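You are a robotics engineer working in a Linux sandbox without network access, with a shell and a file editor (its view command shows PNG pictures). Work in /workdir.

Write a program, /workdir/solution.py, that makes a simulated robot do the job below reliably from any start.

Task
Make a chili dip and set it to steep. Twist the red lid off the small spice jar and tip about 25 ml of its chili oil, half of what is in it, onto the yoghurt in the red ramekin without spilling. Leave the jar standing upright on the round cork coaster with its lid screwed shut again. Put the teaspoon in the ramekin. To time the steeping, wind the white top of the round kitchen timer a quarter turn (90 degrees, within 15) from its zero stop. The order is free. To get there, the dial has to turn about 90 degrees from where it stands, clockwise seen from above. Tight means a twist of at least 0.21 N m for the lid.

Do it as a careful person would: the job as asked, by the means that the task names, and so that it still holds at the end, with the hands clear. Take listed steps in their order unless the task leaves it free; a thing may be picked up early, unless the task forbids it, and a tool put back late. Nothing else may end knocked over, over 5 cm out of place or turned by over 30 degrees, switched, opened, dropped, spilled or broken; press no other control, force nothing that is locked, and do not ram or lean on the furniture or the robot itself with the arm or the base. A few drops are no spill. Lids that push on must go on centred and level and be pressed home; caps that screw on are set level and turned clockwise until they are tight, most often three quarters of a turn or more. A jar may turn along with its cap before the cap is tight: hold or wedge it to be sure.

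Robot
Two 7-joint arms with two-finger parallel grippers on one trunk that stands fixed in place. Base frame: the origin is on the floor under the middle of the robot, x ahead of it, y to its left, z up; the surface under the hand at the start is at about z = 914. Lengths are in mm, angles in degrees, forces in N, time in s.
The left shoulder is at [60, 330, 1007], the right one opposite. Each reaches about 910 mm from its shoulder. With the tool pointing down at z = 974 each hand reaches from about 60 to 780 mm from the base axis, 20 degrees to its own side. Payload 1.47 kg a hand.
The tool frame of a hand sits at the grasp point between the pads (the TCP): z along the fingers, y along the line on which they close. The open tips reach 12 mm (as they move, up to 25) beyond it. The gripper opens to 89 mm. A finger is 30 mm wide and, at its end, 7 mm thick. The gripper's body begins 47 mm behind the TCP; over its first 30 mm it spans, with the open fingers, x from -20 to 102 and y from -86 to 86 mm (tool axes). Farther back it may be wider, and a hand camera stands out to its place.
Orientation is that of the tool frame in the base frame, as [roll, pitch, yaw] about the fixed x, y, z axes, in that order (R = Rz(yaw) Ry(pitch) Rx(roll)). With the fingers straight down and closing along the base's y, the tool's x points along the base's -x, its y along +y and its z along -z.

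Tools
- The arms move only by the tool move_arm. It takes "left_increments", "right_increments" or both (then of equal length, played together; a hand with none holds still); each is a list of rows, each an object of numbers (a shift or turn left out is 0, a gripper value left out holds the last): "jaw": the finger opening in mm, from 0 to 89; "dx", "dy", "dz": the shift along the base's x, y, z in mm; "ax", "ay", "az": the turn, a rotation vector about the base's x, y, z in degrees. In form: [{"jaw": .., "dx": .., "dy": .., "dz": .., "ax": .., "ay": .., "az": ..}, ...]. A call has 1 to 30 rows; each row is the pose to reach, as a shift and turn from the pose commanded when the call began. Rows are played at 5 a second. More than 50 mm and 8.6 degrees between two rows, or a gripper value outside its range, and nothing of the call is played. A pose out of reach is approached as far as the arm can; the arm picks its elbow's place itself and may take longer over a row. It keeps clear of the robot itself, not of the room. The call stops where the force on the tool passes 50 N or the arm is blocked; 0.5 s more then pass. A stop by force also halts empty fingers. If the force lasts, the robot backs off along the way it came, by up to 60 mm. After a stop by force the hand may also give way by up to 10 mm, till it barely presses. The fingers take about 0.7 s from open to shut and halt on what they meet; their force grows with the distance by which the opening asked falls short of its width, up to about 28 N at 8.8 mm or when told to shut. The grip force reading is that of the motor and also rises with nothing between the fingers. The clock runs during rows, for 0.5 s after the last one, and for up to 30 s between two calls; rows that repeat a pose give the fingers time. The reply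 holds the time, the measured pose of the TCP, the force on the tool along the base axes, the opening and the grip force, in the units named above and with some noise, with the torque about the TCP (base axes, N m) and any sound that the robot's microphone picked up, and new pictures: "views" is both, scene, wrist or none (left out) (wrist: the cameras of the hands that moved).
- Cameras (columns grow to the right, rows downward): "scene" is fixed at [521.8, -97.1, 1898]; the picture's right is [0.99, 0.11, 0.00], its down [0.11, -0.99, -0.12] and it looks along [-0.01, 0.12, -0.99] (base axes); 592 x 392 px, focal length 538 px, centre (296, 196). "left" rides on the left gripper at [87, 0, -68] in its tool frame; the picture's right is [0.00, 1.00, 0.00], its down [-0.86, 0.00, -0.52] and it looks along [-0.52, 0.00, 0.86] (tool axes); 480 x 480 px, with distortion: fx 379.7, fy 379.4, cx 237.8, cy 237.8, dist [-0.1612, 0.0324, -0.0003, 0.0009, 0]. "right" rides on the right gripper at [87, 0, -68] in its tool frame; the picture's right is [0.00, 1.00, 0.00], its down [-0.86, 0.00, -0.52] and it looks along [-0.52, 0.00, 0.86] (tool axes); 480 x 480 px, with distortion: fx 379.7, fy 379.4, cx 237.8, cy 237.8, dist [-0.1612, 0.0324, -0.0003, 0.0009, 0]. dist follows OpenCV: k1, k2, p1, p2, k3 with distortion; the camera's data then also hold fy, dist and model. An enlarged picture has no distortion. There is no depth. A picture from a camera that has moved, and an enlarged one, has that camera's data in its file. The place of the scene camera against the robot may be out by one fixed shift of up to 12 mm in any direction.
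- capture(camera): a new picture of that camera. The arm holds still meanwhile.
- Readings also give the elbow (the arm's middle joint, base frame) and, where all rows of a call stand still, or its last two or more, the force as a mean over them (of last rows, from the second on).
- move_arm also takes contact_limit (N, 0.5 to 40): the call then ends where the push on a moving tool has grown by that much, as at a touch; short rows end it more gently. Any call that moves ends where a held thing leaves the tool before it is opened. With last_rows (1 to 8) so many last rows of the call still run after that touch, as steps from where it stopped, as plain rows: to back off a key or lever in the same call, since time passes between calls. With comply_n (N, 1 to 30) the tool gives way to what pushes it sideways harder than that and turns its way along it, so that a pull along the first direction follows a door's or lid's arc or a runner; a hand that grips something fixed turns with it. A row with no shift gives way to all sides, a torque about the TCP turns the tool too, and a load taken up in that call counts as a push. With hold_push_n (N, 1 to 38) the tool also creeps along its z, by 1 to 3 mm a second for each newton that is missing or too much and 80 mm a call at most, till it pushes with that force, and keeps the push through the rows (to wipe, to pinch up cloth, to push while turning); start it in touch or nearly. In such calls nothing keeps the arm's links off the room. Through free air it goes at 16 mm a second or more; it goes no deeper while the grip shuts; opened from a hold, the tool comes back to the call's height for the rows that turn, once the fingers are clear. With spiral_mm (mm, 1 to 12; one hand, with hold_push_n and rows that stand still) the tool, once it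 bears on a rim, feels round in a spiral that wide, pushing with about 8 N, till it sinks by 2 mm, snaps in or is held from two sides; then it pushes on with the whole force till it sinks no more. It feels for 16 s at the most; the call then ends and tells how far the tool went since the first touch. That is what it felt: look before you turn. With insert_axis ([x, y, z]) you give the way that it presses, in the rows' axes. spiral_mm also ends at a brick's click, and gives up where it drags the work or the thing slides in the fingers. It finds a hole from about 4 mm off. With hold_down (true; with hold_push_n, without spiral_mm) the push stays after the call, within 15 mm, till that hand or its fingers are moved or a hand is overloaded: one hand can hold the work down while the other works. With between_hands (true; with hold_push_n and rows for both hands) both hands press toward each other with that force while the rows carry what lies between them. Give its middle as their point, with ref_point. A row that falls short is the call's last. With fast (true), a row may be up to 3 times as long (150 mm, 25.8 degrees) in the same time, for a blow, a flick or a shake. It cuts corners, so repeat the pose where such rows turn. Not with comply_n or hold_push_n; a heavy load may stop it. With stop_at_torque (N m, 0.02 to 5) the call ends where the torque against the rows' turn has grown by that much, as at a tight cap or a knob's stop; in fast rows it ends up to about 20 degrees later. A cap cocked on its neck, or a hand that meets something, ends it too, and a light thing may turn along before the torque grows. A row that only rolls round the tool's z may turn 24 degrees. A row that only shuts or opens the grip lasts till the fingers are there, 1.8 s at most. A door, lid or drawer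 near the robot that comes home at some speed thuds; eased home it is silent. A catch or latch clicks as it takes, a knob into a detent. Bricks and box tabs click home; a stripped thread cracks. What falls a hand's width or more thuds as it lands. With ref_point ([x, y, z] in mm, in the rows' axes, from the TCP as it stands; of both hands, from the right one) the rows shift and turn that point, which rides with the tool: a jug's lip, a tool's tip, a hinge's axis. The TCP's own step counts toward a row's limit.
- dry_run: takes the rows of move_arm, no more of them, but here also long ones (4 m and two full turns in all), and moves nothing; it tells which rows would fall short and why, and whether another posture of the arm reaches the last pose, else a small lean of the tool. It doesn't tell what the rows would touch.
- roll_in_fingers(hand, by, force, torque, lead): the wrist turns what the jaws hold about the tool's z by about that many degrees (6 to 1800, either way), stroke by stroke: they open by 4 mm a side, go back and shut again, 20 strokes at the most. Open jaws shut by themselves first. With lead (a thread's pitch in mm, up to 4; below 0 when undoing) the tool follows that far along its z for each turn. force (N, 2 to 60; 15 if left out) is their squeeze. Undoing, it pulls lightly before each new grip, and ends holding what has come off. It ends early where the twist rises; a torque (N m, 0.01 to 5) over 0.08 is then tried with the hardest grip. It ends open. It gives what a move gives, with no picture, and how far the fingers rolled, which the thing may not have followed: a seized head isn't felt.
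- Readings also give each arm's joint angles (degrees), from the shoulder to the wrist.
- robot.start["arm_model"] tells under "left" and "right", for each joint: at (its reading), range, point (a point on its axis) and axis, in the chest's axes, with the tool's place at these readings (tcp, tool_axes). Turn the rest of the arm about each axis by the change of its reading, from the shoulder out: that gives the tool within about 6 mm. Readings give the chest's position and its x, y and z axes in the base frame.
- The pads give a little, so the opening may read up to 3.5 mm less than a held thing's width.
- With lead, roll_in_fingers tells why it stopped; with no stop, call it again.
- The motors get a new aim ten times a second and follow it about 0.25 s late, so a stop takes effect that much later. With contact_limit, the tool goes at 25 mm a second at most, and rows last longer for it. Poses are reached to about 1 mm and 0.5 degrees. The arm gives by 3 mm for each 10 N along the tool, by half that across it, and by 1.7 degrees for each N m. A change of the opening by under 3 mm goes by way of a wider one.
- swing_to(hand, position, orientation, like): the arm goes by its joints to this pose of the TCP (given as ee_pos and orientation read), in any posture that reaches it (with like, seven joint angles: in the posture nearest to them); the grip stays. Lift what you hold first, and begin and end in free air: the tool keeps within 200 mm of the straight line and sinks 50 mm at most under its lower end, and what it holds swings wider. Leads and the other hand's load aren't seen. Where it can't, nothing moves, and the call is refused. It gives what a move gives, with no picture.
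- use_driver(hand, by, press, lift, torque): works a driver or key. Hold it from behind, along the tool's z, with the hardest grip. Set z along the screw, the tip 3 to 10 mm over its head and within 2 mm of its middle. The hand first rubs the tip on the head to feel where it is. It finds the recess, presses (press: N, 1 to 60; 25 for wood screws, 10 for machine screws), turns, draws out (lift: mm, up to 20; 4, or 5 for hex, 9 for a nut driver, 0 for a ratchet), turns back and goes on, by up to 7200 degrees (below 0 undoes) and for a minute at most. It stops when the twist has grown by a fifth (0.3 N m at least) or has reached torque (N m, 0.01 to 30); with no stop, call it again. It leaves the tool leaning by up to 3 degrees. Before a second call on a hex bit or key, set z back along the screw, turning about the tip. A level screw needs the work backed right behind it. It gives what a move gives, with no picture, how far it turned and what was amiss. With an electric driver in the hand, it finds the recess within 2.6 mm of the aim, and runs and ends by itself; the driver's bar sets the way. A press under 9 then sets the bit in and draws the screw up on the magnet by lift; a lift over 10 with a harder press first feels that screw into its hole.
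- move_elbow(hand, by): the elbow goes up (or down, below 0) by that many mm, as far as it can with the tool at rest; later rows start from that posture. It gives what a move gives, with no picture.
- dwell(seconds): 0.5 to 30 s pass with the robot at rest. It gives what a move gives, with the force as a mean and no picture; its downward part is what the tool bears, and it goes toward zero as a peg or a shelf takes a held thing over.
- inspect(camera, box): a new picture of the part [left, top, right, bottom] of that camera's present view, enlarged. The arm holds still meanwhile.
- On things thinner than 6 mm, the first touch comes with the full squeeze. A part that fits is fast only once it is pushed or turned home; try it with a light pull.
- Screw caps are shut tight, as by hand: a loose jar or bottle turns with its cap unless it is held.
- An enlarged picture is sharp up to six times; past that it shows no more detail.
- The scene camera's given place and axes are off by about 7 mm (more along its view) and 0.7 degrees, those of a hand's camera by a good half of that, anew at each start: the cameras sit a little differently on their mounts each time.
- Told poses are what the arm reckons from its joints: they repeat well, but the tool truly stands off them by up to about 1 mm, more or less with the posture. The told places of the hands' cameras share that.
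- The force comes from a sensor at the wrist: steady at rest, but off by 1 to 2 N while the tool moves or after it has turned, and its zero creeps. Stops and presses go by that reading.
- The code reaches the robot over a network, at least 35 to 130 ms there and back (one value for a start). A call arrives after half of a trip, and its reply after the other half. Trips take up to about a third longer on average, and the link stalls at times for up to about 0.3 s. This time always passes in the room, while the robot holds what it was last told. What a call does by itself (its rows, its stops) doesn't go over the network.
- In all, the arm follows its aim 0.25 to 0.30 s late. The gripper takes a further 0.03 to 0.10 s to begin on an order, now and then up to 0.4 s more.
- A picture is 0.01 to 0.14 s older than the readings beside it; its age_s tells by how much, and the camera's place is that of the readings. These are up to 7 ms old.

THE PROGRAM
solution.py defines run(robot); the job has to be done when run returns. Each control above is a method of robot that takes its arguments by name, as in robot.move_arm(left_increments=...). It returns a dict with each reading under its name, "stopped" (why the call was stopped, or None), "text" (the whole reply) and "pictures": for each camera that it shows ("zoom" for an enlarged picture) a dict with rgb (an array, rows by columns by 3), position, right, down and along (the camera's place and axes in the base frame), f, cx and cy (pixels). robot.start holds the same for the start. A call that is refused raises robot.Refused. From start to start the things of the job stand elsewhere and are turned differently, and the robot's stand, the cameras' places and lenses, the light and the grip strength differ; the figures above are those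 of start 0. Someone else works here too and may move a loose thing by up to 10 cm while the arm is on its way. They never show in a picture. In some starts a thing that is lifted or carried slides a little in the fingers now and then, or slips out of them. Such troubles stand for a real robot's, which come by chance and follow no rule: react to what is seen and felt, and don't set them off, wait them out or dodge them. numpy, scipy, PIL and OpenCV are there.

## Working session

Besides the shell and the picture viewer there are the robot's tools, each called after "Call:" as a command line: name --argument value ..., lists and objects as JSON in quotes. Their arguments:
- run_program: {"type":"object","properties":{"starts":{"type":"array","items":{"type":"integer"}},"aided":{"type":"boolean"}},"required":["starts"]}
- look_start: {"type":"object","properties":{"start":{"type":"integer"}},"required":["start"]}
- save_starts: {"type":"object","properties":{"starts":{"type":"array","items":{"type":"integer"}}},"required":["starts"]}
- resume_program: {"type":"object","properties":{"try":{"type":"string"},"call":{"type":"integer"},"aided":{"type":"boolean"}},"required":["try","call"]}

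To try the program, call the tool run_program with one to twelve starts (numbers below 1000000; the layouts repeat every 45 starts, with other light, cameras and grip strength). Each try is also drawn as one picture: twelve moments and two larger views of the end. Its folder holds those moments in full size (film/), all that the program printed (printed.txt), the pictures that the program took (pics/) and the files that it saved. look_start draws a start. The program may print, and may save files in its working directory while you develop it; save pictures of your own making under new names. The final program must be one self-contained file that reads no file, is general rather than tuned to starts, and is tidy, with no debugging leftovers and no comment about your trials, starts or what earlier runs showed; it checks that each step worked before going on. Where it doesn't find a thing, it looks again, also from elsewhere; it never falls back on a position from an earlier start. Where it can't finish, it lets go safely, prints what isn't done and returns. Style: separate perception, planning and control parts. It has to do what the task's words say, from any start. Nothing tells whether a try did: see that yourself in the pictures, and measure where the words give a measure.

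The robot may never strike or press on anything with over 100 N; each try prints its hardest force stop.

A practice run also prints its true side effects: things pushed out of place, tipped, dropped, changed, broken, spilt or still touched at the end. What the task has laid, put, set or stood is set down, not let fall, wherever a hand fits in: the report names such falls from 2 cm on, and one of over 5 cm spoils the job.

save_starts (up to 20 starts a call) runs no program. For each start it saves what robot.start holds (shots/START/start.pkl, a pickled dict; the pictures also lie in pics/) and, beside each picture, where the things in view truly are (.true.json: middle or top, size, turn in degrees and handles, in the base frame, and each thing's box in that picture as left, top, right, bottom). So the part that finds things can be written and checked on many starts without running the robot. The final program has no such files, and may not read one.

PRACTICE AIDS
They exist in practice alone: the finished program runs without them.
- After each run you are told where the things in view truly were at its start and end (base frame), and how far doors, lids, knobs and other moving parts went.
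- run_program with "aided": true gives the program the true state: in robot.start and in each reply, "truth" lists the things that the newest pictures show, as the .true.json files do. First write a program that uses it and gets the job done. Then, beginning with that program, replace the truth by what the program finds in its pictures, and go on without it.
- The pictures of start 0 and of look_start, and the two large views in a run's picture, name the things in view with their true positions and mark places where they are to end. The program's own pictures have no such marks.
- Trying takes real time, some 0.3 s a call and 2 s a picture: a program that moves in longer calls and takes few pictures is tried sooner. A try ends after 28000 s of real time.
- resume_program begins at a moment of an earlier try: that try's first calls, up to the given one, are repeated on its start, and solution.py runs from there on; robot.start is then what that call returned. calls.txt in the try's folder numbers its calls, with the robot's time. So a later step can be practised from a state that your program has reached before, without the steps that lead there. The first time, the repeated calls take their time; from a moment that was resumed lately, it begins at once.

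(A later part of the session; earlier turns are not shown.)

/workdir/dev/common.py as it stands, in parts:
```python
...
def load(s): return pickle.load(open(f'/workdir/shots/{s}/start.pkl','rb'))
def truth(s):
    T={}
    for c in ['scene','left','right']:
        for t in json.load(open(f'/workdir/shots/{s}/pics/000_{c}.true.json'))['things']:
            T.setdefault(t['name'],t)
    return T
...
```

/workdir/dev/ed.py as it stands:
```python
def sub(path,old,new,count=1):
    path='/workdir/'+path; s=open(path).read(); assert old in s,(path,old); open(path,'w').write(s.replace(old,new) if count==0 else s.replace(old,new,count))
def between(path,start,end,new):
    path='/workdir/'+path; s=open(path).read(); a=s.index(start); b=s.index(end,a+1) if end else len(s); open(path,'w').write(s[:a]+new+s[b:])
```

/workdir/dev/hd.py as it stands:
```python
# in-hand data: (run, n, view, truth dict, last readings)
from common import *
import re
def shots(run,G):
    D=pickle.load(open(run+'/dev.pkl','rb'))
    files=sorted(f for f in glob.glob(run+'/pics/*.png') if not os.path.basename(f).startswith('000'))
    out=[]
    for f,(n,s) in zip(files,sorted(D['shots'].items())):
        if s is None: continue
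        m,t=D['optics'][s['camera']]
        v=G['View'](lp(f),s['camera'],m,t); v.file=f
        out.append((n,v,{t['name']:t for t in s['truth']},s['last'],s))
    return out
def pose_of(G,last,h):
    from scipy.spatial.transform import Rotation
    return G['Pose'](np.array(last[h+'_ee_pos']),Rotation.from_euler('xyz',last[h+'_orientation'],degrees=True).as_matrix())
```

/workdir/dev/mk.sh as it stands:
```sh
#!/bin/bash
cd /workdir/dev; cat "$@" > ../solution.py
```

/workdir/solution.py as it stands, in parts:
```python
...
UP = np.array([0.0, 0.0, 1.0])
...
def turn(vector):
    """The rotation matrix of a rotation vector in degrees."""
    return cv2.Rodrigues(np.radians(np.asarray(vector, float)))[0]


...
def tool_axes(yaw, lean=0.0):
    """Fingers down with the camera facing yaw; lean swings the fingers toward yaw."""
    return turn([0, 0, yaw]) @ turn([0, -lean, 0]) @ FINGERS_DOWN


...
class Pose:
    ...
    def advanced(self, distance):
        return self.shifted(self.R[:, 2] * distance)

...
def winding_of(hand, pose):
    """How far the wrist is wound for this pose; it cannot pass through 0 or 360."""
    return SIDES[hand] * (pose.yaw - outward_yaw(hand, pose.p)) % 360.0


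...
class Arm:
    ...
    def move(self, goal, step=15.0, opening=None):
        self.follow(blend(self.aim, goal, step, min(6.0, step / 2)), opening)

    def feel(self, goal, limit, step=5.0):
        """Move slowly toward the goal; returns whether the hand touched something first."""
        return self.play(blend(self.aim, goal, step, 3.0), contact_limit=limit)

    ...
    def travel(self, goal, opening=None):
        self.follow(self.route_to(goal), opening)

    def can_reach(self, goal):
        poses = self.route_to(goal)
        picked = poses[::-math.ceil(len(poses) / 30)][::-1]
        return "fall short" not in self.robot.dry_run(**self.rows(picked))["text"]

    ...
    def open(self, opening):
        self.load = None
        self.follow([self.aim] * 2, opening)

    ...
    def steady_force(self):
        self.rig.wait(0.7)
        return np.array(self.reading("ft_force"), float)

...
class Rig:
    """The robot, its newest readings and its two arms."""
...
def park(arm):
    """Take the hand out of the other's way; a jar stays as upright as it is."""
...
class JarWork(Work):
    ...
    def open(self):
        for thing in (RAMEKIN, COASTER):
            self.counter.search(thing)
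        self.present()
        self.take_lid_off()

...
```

View /workdir/view/a.png

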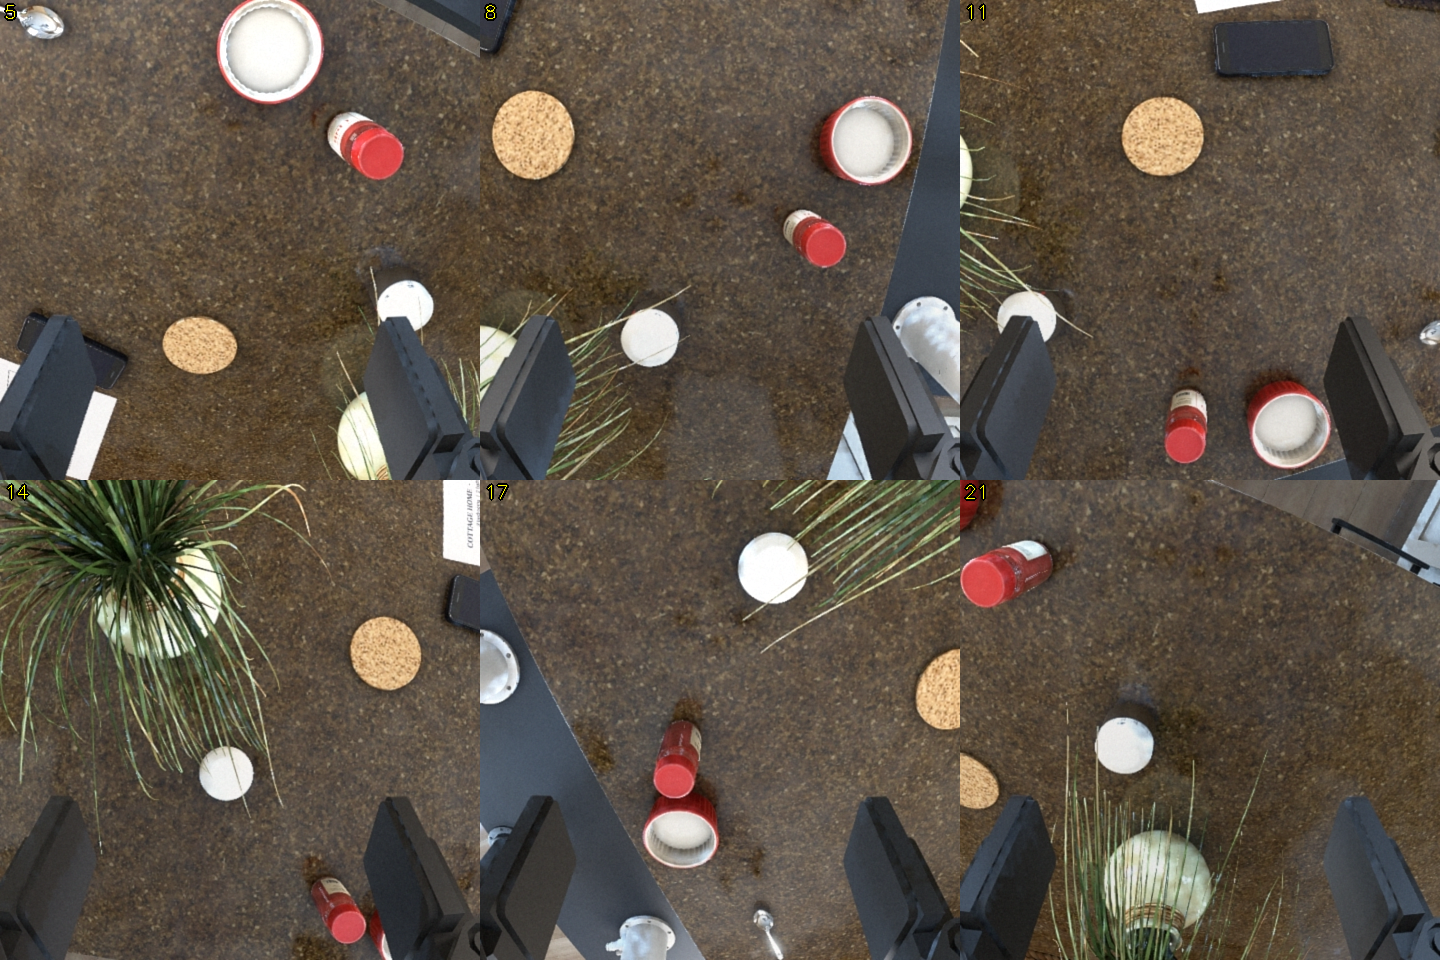

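View /workdir/view/b.png

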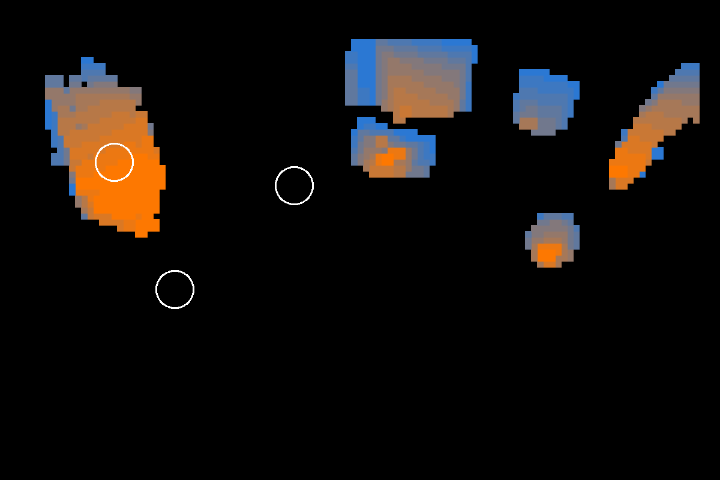

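```bash
cd /workdir && grep -n "39[0-9]\.\|38[89]\." runs/019_start3/calls.txt | cut -c1-120 | head -12; cat > dev/e9.py <<'EOF'

def run(robot):
    rig = Rig(robot); arm = rig.arms['left']; T = np.array([518., 309, 914])
    def rep(tag):
        r = robot.capture(camera='scene'); t = (r.get('truth') or [])
        lv = [(tuple(np.round(x['pivot'][:2]).astype(int).tolist()), x['now']) for x in t if 'grass' in x['name'] and abs(x.get('now', 0)) > 2.5]
        print(tag, 'F', np.round(arm.steady_force() - F0, 1), lv, [(x['name'][:5], x['centre'], x.get('tilt')) for x in t if 'vase' in x['name']], [x['centre'][:2] for x in t if 'timer' in x['name']])
    for lean in (35, 0):
        yaw = -155
        g = Pose(T + 61 * UP, tool_axes(yaw, -lean))
        arm.travel(g.advanced(-140), 80.0); F0 = arm.steady_force(); rep(f'lean {lean} 140')
        for d in (100, 70, 40, 20, 0):
            arm.feel(g.advanced(-d), 4.0); rep(f'  d {d}')
        for a in (-16, -32, -48, 0, 16, 32, 48, 0):
            arm.move(Pose(g.p, turn([0, 0, a]) @ g.R), 8.0)
            if a: rep(f'  a {a}')
        arm.move(g.advanced(-140))
EOF
cp solution.py /tmp/sol_keep.py; cat src/p*.py dev/e9.py > solution.py
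```

```text
206:206 389.7 s move_arm
207:207 390.8 s dwell
208:208 390.8 s capture
209:209 394.5 s move_arm
210:210 394.9 s dry_run
211:211 397.9 s move_arm
212:212 398.9 s dwell
213:213 399.0 s capture
```

Call:
resume_program --try "019_start3" --call 209 --aided true

```text
start 3: the program ran to its end; ended at 493 s after 80 calls; force stops 0; side effects: vase tipped; grass tipped; vase was pushed out of place; grass was pushed out of place; picture: runs/020_start3/film.png
truly, at the start (base frame, mm): spice jar middle [368.0, 165.0, 964.0], turned -6.0 degrees; ramekin middle [325.0, 58.0, 937.0], turned 10.0 degrees; coaster middle [691.0, 110.0, 917.0], turned -107.0 degrees; teaspoon middle [366.0, -201.0, 921.0], turned 88.0 degrees; dial middle [518.0, 309.0, 962.0], turned to 0.0 degrees (shut 0.0, open 355.0); lid middle [368.0, 165.0, 1008.0], turned -6.0 degrees; grass leaves middle [596.0, 358.0, 1092.0], turned to 1.4 degrees (shut -85.0, open 70.0); kitchen timer middle [518.0, 309.0, 931.0], turned 51.0 degrees; grass leaves middle [598.0, 439.0, 1108.0], turned to 0.8 degrees (shut -85.0, open 70.0); grass leaves middle [621.0, 431.0, 1154.0], turned to 0.8 degrees (shut -85.0, open 70.0); grass leaves middle [644.0, 327.0, 1073.0], turned to 0.3 degrees (shut -85.0, open 70.0); grass leaves middle [655.0, 400.0, 1160.0], turned to 0.0 degrees (shut -85.0, open 70.0); grass leaves middle [675.0, 370.0, 1157.0], turned to 0.0 degrees (shut -85.0, open 70.0); succulent middle [600.0, -320.0, 966.0], turned 20.0 degrees; top peninsula stack drawer middle [440.0, -10.0, 771.0], slid to 0.0 (shut 0.0, open 380.0); grass leaves middle [674.0, 464.0, 1125.0], turned to 0.0 degrees (shut -85.0, open 70.0)
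truly, at the end (base frame, mm): spice jar middle [691.0, 108.0, 970.0], turned 84.0 degrees; ramekin middle [325.0, 58.0, 937.0], turned 10.0 degrees; coaster middle [691.0, 110.0, 917.0], turned -107.0 degrees; teaspoon middle [333.0, 28.0, 956.0], turned 104.0 degrees; dial middle [521.0, 312.0, 962.0], turned to 0.1 degrees (shut 0.0, open 355.0); kitchen timer middle [521.0, 312.0, 931.0], turned 52.0 degrees; lid middle [691.0, 108.0, 1014.0], turned -41.0 degrees; round vase middle [809.0, 464.0, 989.0], turned -48.0 degrees; grass leaves middle [900.0, 426.0, 1091.0], turned to -2.1 degrees (shut -85.0, open 70.0); grass leaves middle [893.0, 464.0, 1139.0], turned to -3.6 degrees (shut -85.0, open 70.0); far peninsula drawer middle [441.0, 540.0, 771.0], slid to 0.0 (shut 0.0, open 380.0); artificial grass bunch middle [957.0, 525.0, 1031.0], turned 4.0 degrees; grass leaves middle [880.0, 543.0, 1132.0], turned to -4.7 degrees (shut -85.0, open 70.0); grass leaves middle [935.0, 431.0, 1027.0], turned to -0.9 degrees (shut -85.0, open 70.0); measuring jug middle [600.0, -530.0, 986.0], turned 100.0 degrees
truly, parts that move: dial turns from 0 (shut) to 355 (open) degrees: 0 at the start, 0 to 0.1 on the way, 0.1 at the end; grass leaves turns from -85 (shut) to 70 (open) degrees: 1.4 at the start, 0 to 6.9 on the way, 0.1 at the end; grass leaves turns from -85 (shut) to 70 (open) degrees: 0.8 at the start, 0.8 to 0.8 on the way, 0.8 at the end; grass leaves turns from -85 (shut) to 70 (open) degrees: 0.3 at the start, 0 to 0.3 on the way, 0.1 at the end; top peninsula stack drawer slides from 0 (shut) to 380 (open) mm: 0 at the start, 0 to 0 on the way, 0 at the end; grass leaves turns from -85 (shut) to 70 (open) degrees: 0 at the start, 0 to 0 on the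 way, 0 at the end; grass leaves turns from -85 (shut) to 70 (open) degrees: 0.1 at the start, 0.1 to 0.2 on the way, 0.2 at the end; grass leaves turns from -85 (shut) to 70 (open) degrees: 0 at the start, 0 to 0.1 on the way, 0 at the end
lean 35 140 F [0.1 0.1 0. ] [] [] [[518.0, 309.0]]
  d 100 F [-0.1 -0.4  0.1] [] [] [[518.0, 309.0]]
  d 70 F [ 0.3 -0.3  0.3] [] [('round', [718.0, 408.0, 989.0], 0)] [[518.0, 309.0]]
  d 40 F [ 0.   0.2 -0.2] [] [('round', [718.0, 408.0, 989.0], 0)] [[518.0, 309.0]]
  d 20 F [-0.1 -0.5  0. ] [((703, 403), 6.9)] [('round', [718.0, 408.0, 989.0], 0)] [[518.0, 309.0]]
  d 0 F [-0.4 -2.   2.8] [((703, 405), 11.7)] [('round', [718.0, 408.0, 989.0], 0)] [[521.0, 312.0]]
  a -16 F [ 0.1 -0.5  0.2] [((703, 405), 3.0)] [('round', [718.0, 408.0, 989.0], 0)] [[521.0, 312.0]]
  a -32 F [ 0.2 -0.1  0.4] [((704, 403), 7.7)] [('round', [718.0, 408.0, 989.0], 0)] [[521.0, 312.0]]
  a -48 F [-1.4 -0.6  0. ] [((711, 409), 23.5)] [('round', [719.0, 408.0, 989.0], 0)] [[521.0, 312.0]]
  a 16 F [-0.8 -0.8  0.2] [((729, 420), 23.4), ((735, 412), 10.5)] [('round', [727.0, 414.0, 993.0], 8)] [[521.0, 312.0]]
  a 32 F [-0.8 -0.4  0.2] [((741, 428), 28.5), ((747, 420), 16.0)] [('round', [733.0, 418.0, 995.0], 13)] [[521.0, 312.0]]
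  a 48 F [-1.3 -0.9  0.3] [((722, 419), 24.8), ((728, 411), 5.1)] [('round', [725.0, 413.0, 992.0], 6)] [[521.0, 312.0]]
lean 0 140 F [-0.2  0.1  0. ] [((710, 402), 3.6)] [] [[521.0, 312.0]]
  d 100 F [ 1.2  0.5 -0.9] [((739, 413), 34.5)] [('round', [729.0, 409.0, 995.0], 12)] [[521.0, 312.0]]
  d 70 F [ 2.3  0.6 -1.2] [((754, 418), 45.5)] [('round', [737.0, 412.0, 996.0], 18)] [[521.0, 312.0]]
  d 40 F [ 1.9  0.2 -1. ] [((762, 421), 47.5)] [('round', [741.0, 413.0, 997.0], 21)] [[521.0, 312.0]]
  d 20 F [ 1.5  0.7 -1.3] [((762, 421), 47.9)] [('round', [741.0, 413.0, 997.0], 21)] [[521.0, 312.0]]
  d 0 F [ 1.4  0.4 -0.2] [((763, 421), 47.6)] [('round', [741.0, 414.0, 997.0], 21)] [[521.0, 312.0]]
  a -16 F [ 2.3  0.5 -0.9] [((875, 469), -2.8)] [('round', [806.0, 439.0, 992.0], 70)] [[521.0, 312.0]]
  a -32 F [ 2.4  0.6 -1.2] [((887, 495), -3.6)] [('round', [809.0, 464.0, 989.0], 79)] [[521.0, 312.0]]
  a -48 F [ 2.1  0.9 -1.3] [((887, 495), -3.6)] [('round', [809.0, 464.0, 989.0], 79)] [[521.0, 312.0]]
  a 16 F [ 2.4  0.6 -1.2] [((887, 495), -3.6)] [('round', [809.0, 464.0, 989.0], 79)] [[521.0, 312.0]]
  a 32 F [ 2.2  0.6 -1.3] [((887, 495), -3.6)] [('round', [809.0, 464.0, 989.0], 79)] [[521.0, 312.0]]
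  a 48 F [ 2.   0.9 -1.2] [((887, 495), -3.6)] [('round', [809.0, 464.0, 989.0], 79)] [[521.0, 312.0]]
```

```bash
cd /workdir && python3 - <<'EOF'
import sys; sys.path.insert(0,'/workdir/dev')
from ed import *
between('dev/e9.py','    for lean in',None,'''    for yaw, lean, h in ((-155, -72, 50), (25, 30, 55), (25, 0, 61)):
        g = Pose(T + h * UP, tool_axes(yaw, lean))
        print('reach', arm.can_reach(g.advanced(-140)), winding_of('left', g))
        try:
            arm.travel(g.advanced(-140), 76.0); F0 = arm.steady_force(); rep(f'lean {lean} 140')
            for d in (100, 70, 40, 20, 0):
                arm.feel(g.advanced(-d), 4.0); rep(f'  d {d}')
            for a in (-16, -32, -48, 0, 16, 32, 48, 0):
                arm.move(Pose(g.p, turn([0, 0, a]) @ g.R), 8.0)
                if a: rep(f'  a {a}')
            arm.move(g.advanced(-140))
        except Trouble as e:
            print(e); arm.move(arm.aim.advanced(-50))
        park(arm)
''')
EOF
cat src/p*.py dev/e9.py > solution.py; cd dev; python3 - <<'EOF'
from hd import *
from scipy import ndimage
for run in sorted(glob.glob('/workdir/runs/01[89]*')):
    c=pickle.load(open(run+'/dev.pkl','rb'))['clutter']; s=int(run.split('start')[1]); T=truth(s)
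    g=np.zeros((70,120),bool); t=c[c[:,3]>1085]; g[((t[:,0]-330)/10).round().astype(int),((t[:,1]+560)/10).round().astype(int)]=True
    l,n=ndimage.label(g); ref=np.array(T['succulent']['centre'][:2])+[118,728] if 'succulent' in T else np.zeros(2)
    print(run[-11:],ref,[(int((l==k).sum()),(np.argwhere(l==k).mean(0)*10+[330,-560]-(ref if (l==k).sum()>40 else 0)).round().tolist()) for k in range(1,n+1)])
EOF
```

```text
/018_start1 [718. 408.] [(10, [572.0, -315.0]), (91, [-28.0, -26.0]), (6, [700.0, 455.0])]
018_start10 [718. 408.] [(8, [571.0, -319.0]), (100, [-34.0, -20.0]), (13, [718.0, -440.0]), (6, [735.0, -40.0])]
018_start11 [768. 408.] [(22, [630.0, -313.0]), (43, [-57.0, -32.0])]
018_start12 [0. 0.] [(10, [572.0, -315.0]), (119, [693.0, 388.0]), (8, [735.0, -45.0])]
018_start13 [718. 408.] [(8, [575.0, -315.0]), (109, [-29.0, -23.0])]
018_start14 [0. 0.] [(15, [590.0, -350.0]), (149, [703.0, 347.0]), (4, [695.0, 405.0])]
018_start20 [0. 0.] [(22, [631.0, -311.0]), (43, [707.0, 382.0])]
/018_start3 [718. 408.] [(8, [571.0, -311.0]), (106, [-37.0, -27.0]), (4, [735.0, -55.0])]
018_start43 [718. 458.] [(76, [-52.0, -29.0]), (18, [726.0, -405.0])]
/018_start5 [718. 408.] [(8, [575.0, -315.0]), (9, [610.0, 380.0]), (98, [-32.0, -19.0]), (4, [735.0, -65.0])]
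/018_start6 [718. 408.] [(8, [575.0, -315.0]), (87, [-42.0, -27.0]), (4, [695.0, 445.0]), (6, [735.0, -50.0])]
/018_start7 [0. 0.] [(4, [645.0, -295.0]), (42, [693.0, 416.0])]
019_start10 [718. 408.] [(4, [575.0, -315.0]), (106, [-33.0, -20.0]), (13, [718.0, -440.0]), (4, [735.0, -45.0])]
019_start13 [718. 408.] [(10, [572.0, -315.0]), (103, [-29.0, -21.0]), (6, [735.0, -60.0])]
019_start20 [0. 0.] [(22, [631.0, -311.0]), (44, [708.0, 370.0])]
/019_start3 [718. 408.] [(6, [575.0, -310.0]), (121, [-36.0, -22.0]), (6, [715.0, -430.0]), (4, [735.0, -45.0])]
019_start43 [718. 458.] [(87, [-52.0, -31.0]), (19, [724.0, -408.0])]
/019_start6 [718. 408.] [(11, [571.0, -314.0]), (85, [-40.0, -23.0]), (8, [735.0, -55.0])]
```

Call:
resume_program --try "019_start3" --call 209 --aided true

```text
start 3: the program ran to its end; ended at 507 s after 90 calls; force stops 0; side effects: none; picture: runs/021_start3/film.png
truly, at the start (base frame, mm): spice jar middle [368.0, 165.0, 964.0], turned -6.0 degrees; ramekin middle [325.0, 58.0, 937.0], turned 10.0 degrees; coaster middle [691.0, 110.0, 917.0], turned -107.0 degrees; teaspoon middle [366.0, -201.0, 921.0], turned 88.0 degrees; dial middle [518.0, 309.0, 962.0], turned to 0.0 degrees (shut 0.0, open 355.0); lid middle [368.0, 165.0, 1008.0], turned -6.0 degrees; grass leaves middle [596.0, 358.0, 1092.0], turned to 1.4 degrees (shut -85.0, open 70.0); kitchen timer middle [518.0, 309.0, 931.0], turned 51.0 degrees; grass leaves middle [598.0, 439.0, 1108.0], turned to 0.8 degrees (shut -85.0, open 70.0); grass leaves middle [621.0, 431.0, 1154.0], turned to 0.8 degrees (shut -85.0, open 70.0); grass leaves middle [644.0, 327.0, 1073.0], turned to 0.3 degrees (shut -85.0, open 70.0); grass leaves middle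 [655.0, 400.0, 1160.0], turned to 0.0 degrees (shut -85.0, open 70.0); grass leaves middle [675.0, 370.0, 1157.0], turned to 0.0 degrees (shut -85.0, open 70.0); succulent middle [600.0, -320.0, 966.0], turned 20.0 degrees; top peninsula stack drawer middle [440.0, -10.0, 771.0], slid to 0.0 (shut 0.0, open 380.0); grass leaves middle [674.0, 464.0, 1125.0], turned to 0.0 degrees (shut -85.0, open 70.0)
truly, at the end (base frame, mm): spice jar middle [691.0, 108.0, 970.0], turned 84.0 degrees; ramekin middle [325.0, 58.0, 937.0], turned 10.0 degrees; coaster middle [691.0, 110.0, 917.0], turned -107.0 degrees; teaspoon middle [333.0, 28.0, 956.0], turned 104.0 degrees; dial middle [518.0, 309.0, 962.0], turned to 0.0 degrees (shut 0.0, open 355.0); grass leaves middle [616.0, 434.0, 1130.0], turned to 1.7 degrees (shut -85.0, open 70.0); grass leaves middle [618.0, 351.0, 1120.0], turned to 2.6 degrees (shut -85.0, open 70.0); grass leaves middle [650.0, 431.0, 1173.0], turned to 0.5 degrees (shut -85.0, open 70.0); kitchen timer middle [518.0, 309.0, 931.0], turned 51.0 degrees; grass leaves middle [689.0, 404.0, 1174.0], turned to -0.9 degrees (shut -85.0, open 70.0); grass leaves middle [664.0, 322.0, 1095.0], turned to 1.0 degrees (shut -85.0, open 70.0); grass leaves middle [680.0, 489.0, 1110.0], turned to 0.3 degrees (shut -85.0, open 70.0); grass leaves middle [692.0, 466.0, 1130.0], turned to 0.2 degrees (shut -85.0, open 70.0); grass leaves middle [709.0, 376.0, 1168.0], turned to -0.7 degrees (shut -85.0, open 70.0); measuring jug middle [600.0, -530.0, 986.0], turned 100.0 degrees
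truly, parts that move: dial turns from 0 (shut) to 355 (open) degrees: 0 at the start, 0 to 0 on the way, 0 at the end; grass leaves turns from -85 (shut) to 70 (open) degrees: 1.4 at the start, 0 to 7.6 on the way, 0.1 at the end; grass leaves turns from -85 (shut) to 70 (open) degrees: 0.8 at the start, 0.8 to 1 on the way, 1 at the end; grass leaves turns from -85 (shut) to 70 (open) degrees: 0.3 at the start, 0 to 0.4 on the way, 0.1 at the end; top peninsula stack drawer slides from 0 (shut) to 380 (open) mm: 0 at the start, 0 to 0 on the way, 0 at the end; grass leaves turns from -85 (shut) to 70 (open) degrees: 0 at the start, 0 to 0 on the way, 0 at the end; grass leaves turns from -85 (shut) to 70 (open) degrees: 0.1 at the start, 0.1 to 0.3 on the way, 0.3 at the end; grass leaves turns from -85 (shut) to 70 (open) degrees: 4 at the start, 0.5 to 4 on the way, 0.5 at the end
reach True 207.6252603411611
lean -72 140 F [0.1 0.  0.1] [] [('round', [718.0, 408.0, 989.0], 0)] [[518.0, 309.0]]
  d 100 F [-0.1 -0.1  0. ] [] [('round', [718.0, 408.0, 989.0], 0)] [[518.0, 309.0]]
  d 70 F [-0.7  0.2 -0.3] [] [('round', [718.0, 408.0, 989.0], 0)] [[518.0, 309.0]]
  d 40 F [-0.4 -0.4 -0.5] [((703, 403), 5.2)] [('round', [718.0, 408.0, 989.0], 0)] [[518.0, 309.0]]
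  d 20 F [-0.2 -0.1  0.1] [((703, 403), 7.5)] [('round', [718.0, 408.0, 989.0], 0)] [[518.0, 309.0]]
  d 0 F [-0.6 -0.3 -0.3] [((703, 403), 7.2)] [('round', [718.0, 408.0, 989.0], 0)] [[518.0, 309.0]]
  a -16 F [-0.7 -0.4 -0.1] [((703, 403), 4.8)] [('round', [718.0, 408.0, 989.0], 0)] [[518.0, 309.0]]
  a -32 F [-0.6 -0.1  0. ] [((705, 405), 3.5)] [('round', [718.0, 408.0, 989.0], 0)] [[518.0, 309.0]]
  a -48 F [-0.4 -0.1 -0.4] [] [('round', [718.0, 408.0, 989.0], 0)] [[518.0, 309.0]]
  a 16 F [-1.5 -0.5 -0.5] [((717, 409), 9.0)] [('round', [724.0, 410.0, 991.0], 4)] [[518.0, 309.0]]
  a 32 F [-2.  -0.6 -0.5] [((718, 408), 28.4)] [('round', [721.0, 407.0, 990.0], 1)] [[518.0, 309.0]]
  a 48 F [-0.6  0.2  0.2] [((713, 404), 25.2)] [('round', [720.0, 407.0, 989.0], 0)] [[518.0, 309.0]]
reach True 27.625260341161088
lean 30 140 F [0.  0.1 0. ] [] [] [[518.0, 309.0]]
  d 100 F [ 1.6 -1.  -0.5] [] [('round', [720.0, 407.0, 989.0], 0)] [[518.0, 309.0]]
  d 70 F [ 1.4 -1.2 -0.5] [] [] [[518.0, 309.0]]
  d 40 F [ 1.7 -1.2 -0.4] [] [] [[518.0, 309.0]]
  d 20 F [ 1.5 -0.8 -0.5] [] [('round', [720.0, 407.0, 989.0], 0)] [[518.0, 309.0]]
  d 0 F [ 1.5 -1.2 -0.5] [] [] [[518.0, 309.0]]
the left hand was stopped: stopped in row 3 (left hand): the arm was blocked (forearm on something outside); the commanded pose is now the measured one
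reach True 27.625260341161088
lean 0 140 F [0.1 0.  0. ] [] [] [[518.0, 309.0]]
  d 100 F [0.1 0.3 0. ] [] [('round', [720.0, 407.0, 989.0], 0)] [[518.0, 309.0]]
  d 70 F [-1.3 -0.2  0.6] [((719, 404), 10.6)] [('round', [723.0, 407.0, 990.0], 2)] [[518.0, 309.0]]
  d 40 F [-1.6 -0.1  0.6] [((715, 402), 9.0)] [('round', [721.0, 407.0, 989.0], 0)] [[518.0, 309.0]]
  d 20 F [0.1 0.6 0.2] [((714, 402), 5.2)] [('round', [720.0, 406.0, 989.0], 0)] [[518.0, 309.0]]
  d 0 F [ 0.   0.3 -0.1] [((714, 402), 2.7)] [('round', [720.0, 406.0, 989.0], 0)] [[518.0, 309.0]]
the left hand was stopped: stopped in row 3 (left hand): the arm was blocked (forearm on something outside); the commanded pose is now the measured one
```

```bash
cd /workdir && wc -l src/*.py dev/*.py && cat dev/build.sh && cat src/p0_geometry.py src/p1_camera.py
```

```text
   135 src/p0_geometry.py
   183 src/p1_camera.py
   256 src/p2_things.py
    77 src/p3_measure.py
   336 src/p4_plan.py
   180 src/p5_control.py
   646 src/p6_task.py
    22 dev/a1.py
    29 dev/a2.py
    36 dev/common.py
    39 dev/ctl0.py
    23 dev/e1.py
    23 dev/e2.py
    13 dev/e3.py
    17 dev/e4.py
    20 dev/e5.py
    16 dev/e6.py
    22 dev/e7.py
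    12 dev/e8.py
    21 dev/e9.py
     4 dev/ed.py
    16 dev/hd.py
    95 dev/lib0.py
    95 dev/log.py
    11 dev/pk.py
    11 dev/sh.py
    14 dev/sl.py
    23 dev/sm.py
    16 dev/t1.py
    29 dev/t10.py
    18 dev/t11.py
     9 dev/t12.py
    10 dev/t13.py
    25 dev/t14.py
     4 dev/t15.py
    22 dev/t2.py
    19 dev/t3.py
    25 dev/t4.py
    17 dev/t5.py
    16 dev/t6.py
    13 dev/t7.py
    23 dev/t8.py
    24 dev/t9.py
     7 dev/vol.py
  2652 total
#!/bin/bash
cd /workdir; cat src/p*.py > solution.py; [ "$1" = final ] || cat dev/log.py "$@" >> solution.py; python3 -c "import solution"
"""Make a chili dip and set it to steep.

The left hand lifts the jar by its lid and the right hand takes it round the body. The
left hand unscrews the lid, the right hand pours, the left hand screws the lid on again
and stands the jar on the coaster. The spoon follows, and the timer comes last because
it runs down. Lengths are in mm, angles in degrees, forces in N.
"""
import functools
import itertools
import math
from dataclasses import dataclass, field

import cv2
import numpy as np
from scipy import ndimage
from scipy.optimize import least_squares
from scipy.spatial.transform import Rotation

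# ======================================================================================
# Geometry
# ======================================================================================

UP = np.array([0.0, 0.0, 1.0])
FINGERS_DOWN = np.diag([-1.0, 1.0, -1.0])
SIDES = {"left": 1, "right": -1}


def turn(vector):
    """The rotation matrix of a rotation vector in degrees."""
    return cv2.Rodrigues(np.radians(np.asarray(vector, float)))[0]


def turn_of(matrix):
    """The rotation vector, in degrees, of a rotation matrix."""
    return Rotation.from_matrix(matrix).as_rotvec(degrees=True)


def unit(vector):
    return np.asarray(vector, float) / np.linalg.norm(vector)


def heading(yaw):
    return np.array([math.cos(math.radians(yaw)), math.sin(math.radians(yaw)), 0.0])


def yaw_of(vector):
    return math.degrees(math.atan2(vector[1], vector[0]))


def wrap(angle):
    return (angle + 180.0) % 360.0 - 180.0


def angle_between(a, b):
    return math.degrees(math.acos(np.clip(unit(a) @ unit(b), -1.0, 1.0)))


def turn_between(a, b):
    """The shortest rotation vector that takes direction a to direction b."""
    axis = np.cross(a, b)
    return axis / max(np.linalg.norm(axis), 1e-12) * angle_between(a, b)


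def level_distance(a, b):
    return math.hypot(a[0] - b[0], a[1] - b[1])


def at_height(point, z):
    return np.array([point[0], point[1], z], float)


def tool_axes(yaw, lean=0.0):
    """Fingers down with the camera facing yaw; lean swings the fingers toward yaw."""
    return turn([0, 0, yaw]) @ turn([0, -lean, 0]) @ FINGERS_DOWN


@dataclass
class Pose:
    p: np.ndarray
    R: np.ndarray

    def to_base(self, local):
        return np.asarray(local) @ self.R.T + self.p

    def to_local(self, point):
        return (np.asarray(point) - self.p) @ self.R

    def shifted(self, shift):
        return Pose(self.p + shift, self.R)

    def advanced(self, distance):
        return self.shifted(self.R[:, 2] * distance)

    def rolled(self, angle):
        return Pose(self.p, self.R @ turn([0, 0, angle]))

    def swung(self, rotation):
        return Pose(self.p, turn(rotation) @ self.R)

    def carrying(self, inner):
        """The pose of something that has the inner pose in this frame."""
        return Pose(self.to_base(inner.p), self.R @ inner.R)

    def seeing(self, outer):
        """The pose, in this frame, of something that has the outer pose."""
        return Pose(self.to_local(outer.p), self.R.T @ outer.R)

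    @property
    def yaw(self):
        """Where the camera faces once the fingers are swung back to straight down."""
        return yaw_of(-(turn(turn_between(self.R[:, 2], -UP)) @ self.R)[:, 0])

    @property
    def swing(self):
        """The rotation vector that swings the fingers from straight down, before the yaw."""
        return turn([0, 0, -self.yaw]) @ turn_between(-UP, self.R[:, 2])

    def is_near(self, other, distance, angle):
        return (np.linalg.norm(self.p - other.p) <= distance
                and np.linalg.norm(turn_of(self.R @ other.R.T)) <= angle)

    @staticmethod
    def placing(local, point, axes):
        """The pose with these axes that brings a point of the tool to a place."""
        return Pose(np.asarray(point, float) - axes @ local, axes)


def blend(a, b, step, angle_step):
    """Evenly spaced poses after a, up to and with b."""
    rotation = turn_of(b.R @ a.R.T)
    count = max(1, math.ceil(max(np.linalg.norm(b.p - a.p) / step,
                                 np.linalg.norm(rotation) / angle_step)))
    return [Pose(a.p + (b.p - a.p) * k / count, turn(rotation * k / count) @ a.R)
            for k in range(1, count + 1)]


# ======================================================================================
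# Perception: cameras
# ======================================================================================

COUNTER_Z = 914.0
WORK_AREA = ((180.0, 940.0), (-560.0, 560.0))
THING_AREA = ((230.0, 880.0), (-500.0, 530.0))


def ramp(values, low, high):
    return np.clip((values - low) / (high - low), 0.0, 1.0)


class View:
    """A picture from a hand's camera. The mount is the camera's measured error: a shift and
    a rotation vector along its own axes. The tint is the counter's colour in that camera.
    Each blocker holds the corners of something in the way: a finger or what it holds."""

    def __init__(self, picture, camera, mount=None, tint=None, blockers=()):
        self.picture, self.camera, self.rgb = picture, camera, picture["rgb"]
        self.tint, self.blockers = tint, blockers
        told = np.column_stack([picture["right"], picture["down"], picture["along"]])
        mount = np.zeros(6) if mount is None else mount
        self.position = np.asarray(picture["position"], float) + told @ mount[:3]
        self.axes = told @ turn(mount[3:])
        self.focal = np.array([picture["f"], picture.get("fy", picture["f"])], float)
        self.centre = np.array([picture["cx"], picture["cy"]], float)
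        self.lens = np.asarray(picture.get("dist", np.zeros(5)), float)
        self.size = np.array(self.rgb.shape[1::-1])

    def calibrated(self, mount, tint=None):
        return View(self.picture, self.camera, mount, tint, self.blockers)

    def blocked(self):
        mask = np.zeros(self.rgb.shape[:2], np.uint8)
        for corners in self.blockers:
            cv2.fillConvexPoly(mask, cv2.convexHull(self.project(corners).astype(np.int32)), 255)
        return cv2.dilate(mask, np.ones((21, 21), np.uint8))

    def colours(self):
        """How much each pixel looks like each material, from 0 to 1."""
        def shades(blur):
            smooth = cv2.GaussianBlur(self.rgb.astype(np.float32), (0, 0), blur)
            red, green, blue = np.moveaxis(np.log((smooth + 8) / (self.tint + 8)), -1, 0)
            return green, red - green, blue - green

        light, warm, cool = shades(0.6)
        maps = {"red": ramp(warm, 0.25, 0.6),
                "white": ramp(light, 0.4, 0.8) * ramp(warm, 0.3, 0.0) * ramp(cool, -0.1, 0.05),
                "steel": np.maximum(ramp(light, 0.25, 0.7), ramp(cool - warm, 0.15, 0.35))}
        maps["jar"] = np.maximum(maps["red"], maps["white"])
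        maps["oil"] = np.maximum(ramp(light, 0.35, -0.15), ramp(warm, 0.1, 0.3))
        light, warm, cool = shades(1.5)
        maps["cork"] = (ramp(light, 0.25, 0.6) * ramp(cool, 0.08, 0.0)
                        * ramp(warm, 0.35, 0.2) * ramp(warm, -0.15, -0.07))
        maps["counter"] = (ramp(np.abs(light), 0.6, 0.35) * ramp(np.abs(warm), 0.25, 0.12)
                           * ramp(np.abs(cool), 0.3, 0.18))
        return {name: image.astype(np.float32) for name, image in maps.items()}

    def project(self, points):
        """Pixels of points; those behind or far beside the camera land outside."""
        local = (np.asarray(points, float) - self.position) @ self.axes
        depth = np.maximum(local[..., 2], 1.0)
        x = np.clip(local[..., 0] / depth, -1.3, 1.3)
        y = np.clip(local[..., 1] / depth, -1.3, 1.3)
        k1, k2, p1, p2, k3 = self.lens
        r2 = x * x + y * y
        radial = 1 + r2 * (k1 + r2 * (k2 + r2 * k3))
        pixels = np.stack([x * radial + 2 * p1 * x * y + p2 * (r2 + 2 * x * x),
                           y * radial + 2 * p2 * x * y + p1 * (r2 + 2 * y * y)], -1)
        return np.where(local[..., 2:] > 1.0, pixels * self.focal + self.centre, -1e3)

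    def local_rays(self, pixels):
        pixels = np.asarray(pixels, float)
        flat = ((pixels - self.centre) / self.focal).reshape(-1, 1, 2)
        ideal = cv2.undistortPoints(flat, np.eye(3), self.lens).reshape(pixels.shape)
        return np.concatenate([ideal, np.ones(pixels.shape[:-1] + (1,))], -1)

    def on_level(self, pixels, z):
        """Where the rays through these pixels meet the level plane at height z."""
        rays = self.local_rays(pixels) @ self.axes.T
        return self.position + rays * (z - self.position[2]) / np.minimum(rays[..., 2:], -1e-3)

    def mm_per_pixel(self, point):
        return np.linalg.norm(np.asarray(point) - self.position) / self.focal[0]

    def inside(self, pixels, margin=1.0):
        return np.all((pixels >= margin) & (pixels <= self.size - 1 - margin), axis=-1)

    def clear(self, pixels):
        """Whether pixels are in the picture with nothing of the hand's in the way."""
        return self.inside(pixels) & (sample(self.blocked, pixels) == 0)

    def read(self, colour, points):
        """A colour map's values at these points, and which of the points are in view."""
        pixels = self.project(points)
        return sample(self.colours[colour], pixels), self.clear(pixels)


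def sample(image, pixels):
    grid = np.asarray(pixels, np.float32).reshape(-1, pixels.shape[-2], 2)
    values = cv2.remap(image, grid, None, cv2.INTER_LINEAR, borderMode=cv2.BORDER_REPLICATE)
    return values.reshape(pixels.shape[:-1] + image.shape[2:])


def level_grid(area, z, cell):
    """Points of a level plane; the first index runs along x and the second along y."""
    x, y = np.meshgrid(np.arange(*area[0], cell), np.arange(*area[1], cell), indexing="ij")
    return np.stack([x, y, np.full_like(x, z)], -1)


def counter_tint(views):
    """The usual colour of the counter in these views of one camera."""
    grid = level_grid(THING_AREA, COUNTER_Z, 8.0)
    projected = [(view, view.project(grid)) for view in views]
    return np.median(np.concatenate([sample(view.rgb, pixels)[view.clear(pixels)]
                                     for view, pixels in projected]), 0).astype(np.float32)


def counter_texture(view, grid):
    """The fine pattern of the picture laid onto the counter's plane, and where it is sharp."""
    pixels = view.project(grid)
    grey = np.log(view.rgb.astype(np.float32).mean(2) + 20)
    flat = sample(grey, pixels)
    pattern = cv2.GaussianBlur(flat, (0, 0), 0.8) - cv2.GaussianBlur(flat, (0, 0), 3.0)
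    sight = view.position - grid
    steep = sight[..., 2] > 0.5 * np.linalg.norm(sight, axis=-1)
    return pattern, view.clear(pixels) & steep


def parabola_peak(before, at, after):
    return 0.5 * (before - after) / np.minimum(before - 2 * at + after, -1e-9)


def match_counter(views, cell=1.25, half=14, reach=13, spacing=30):
    """Spots of the counter seen in two views: (view, view, pixels, pixels) for each pair."""
    grid = level_grid(WORK_AREA, COUNTER_Z, cell)
    textures = [counter_texture(view, grid) for view in views]
    wide = half + reach
    kernel = np.ones((2 * wide + 1,) * 2, np.uint8)
    usable = [cv2.erode(seen.astype(np.uint8), kernel, borderValue=0) for _, seen in textures]
    pairs = []
    for a, b in itertools.combinations(range(len(views)), 2):
        first, second = [], []
        for i, j in np.argwhere((usable[a] & usable[b])[::spacing, ::spacing]) * spacing:
            score = cv2.matchTemplate(
                textures[b][0][i - wide:i + wide + 1, j - wide:j + wide + 1],
                textures[a][0][i - half:i + half + 1, j - half:j + half + 1],
                cv2.TM_CCOEFF_NORMED)
            u, v = np.unravel_index(score.argmax(), score.shape)
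            if score[u, v] > 0.5 and 0 < u < 2 * reach and 0 < v < 2 * reach:
                shift = np.array([u - reach + parabola_peak(*score[u - 1:u + 2, v]),
                                  v - reach + parabola_peak(*score[u, v - 1:v + 2]), 0.0])
                first.append(grid[i, j])
                second.append(grid[i, j] + shift * cell)
        if len(first) >= 5:
            pairs.append((a, b, views[a].project(first), views[b].project(second)))
    return pairs


def calibrate_mounts(views):
    """The mount errors of both hand cameras that make their views of the counter agree."""
    pairs = match_counter(views)
    prior = np.tile([4.0, 4.0, 4.0, 0.5, 0.5, 0.5], 2)

    def mounts_of(values):
        return {"left": values[:6], "right": values[6:]}

    def disagreement(values):
        mounts = mounts_of(values)
        placed = [view.calibrated(mounts[view.camera]) for view in views]
        gaps = [(placed[a].on_level(first, COUNTER_Z) - placed[b].on_level(second, COUNTER_Z))
                [:, :2].ravel() for a, b, first, second in pairs]
        return np.concatenate(gaps + [values / prior])

    values = np.zeros(12)
    for scale in (4.0, 0.7):
        values = least_squares(disagreement, values, loss="cauchy", f_scale=scale).x
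    return mounts_of(values)
```

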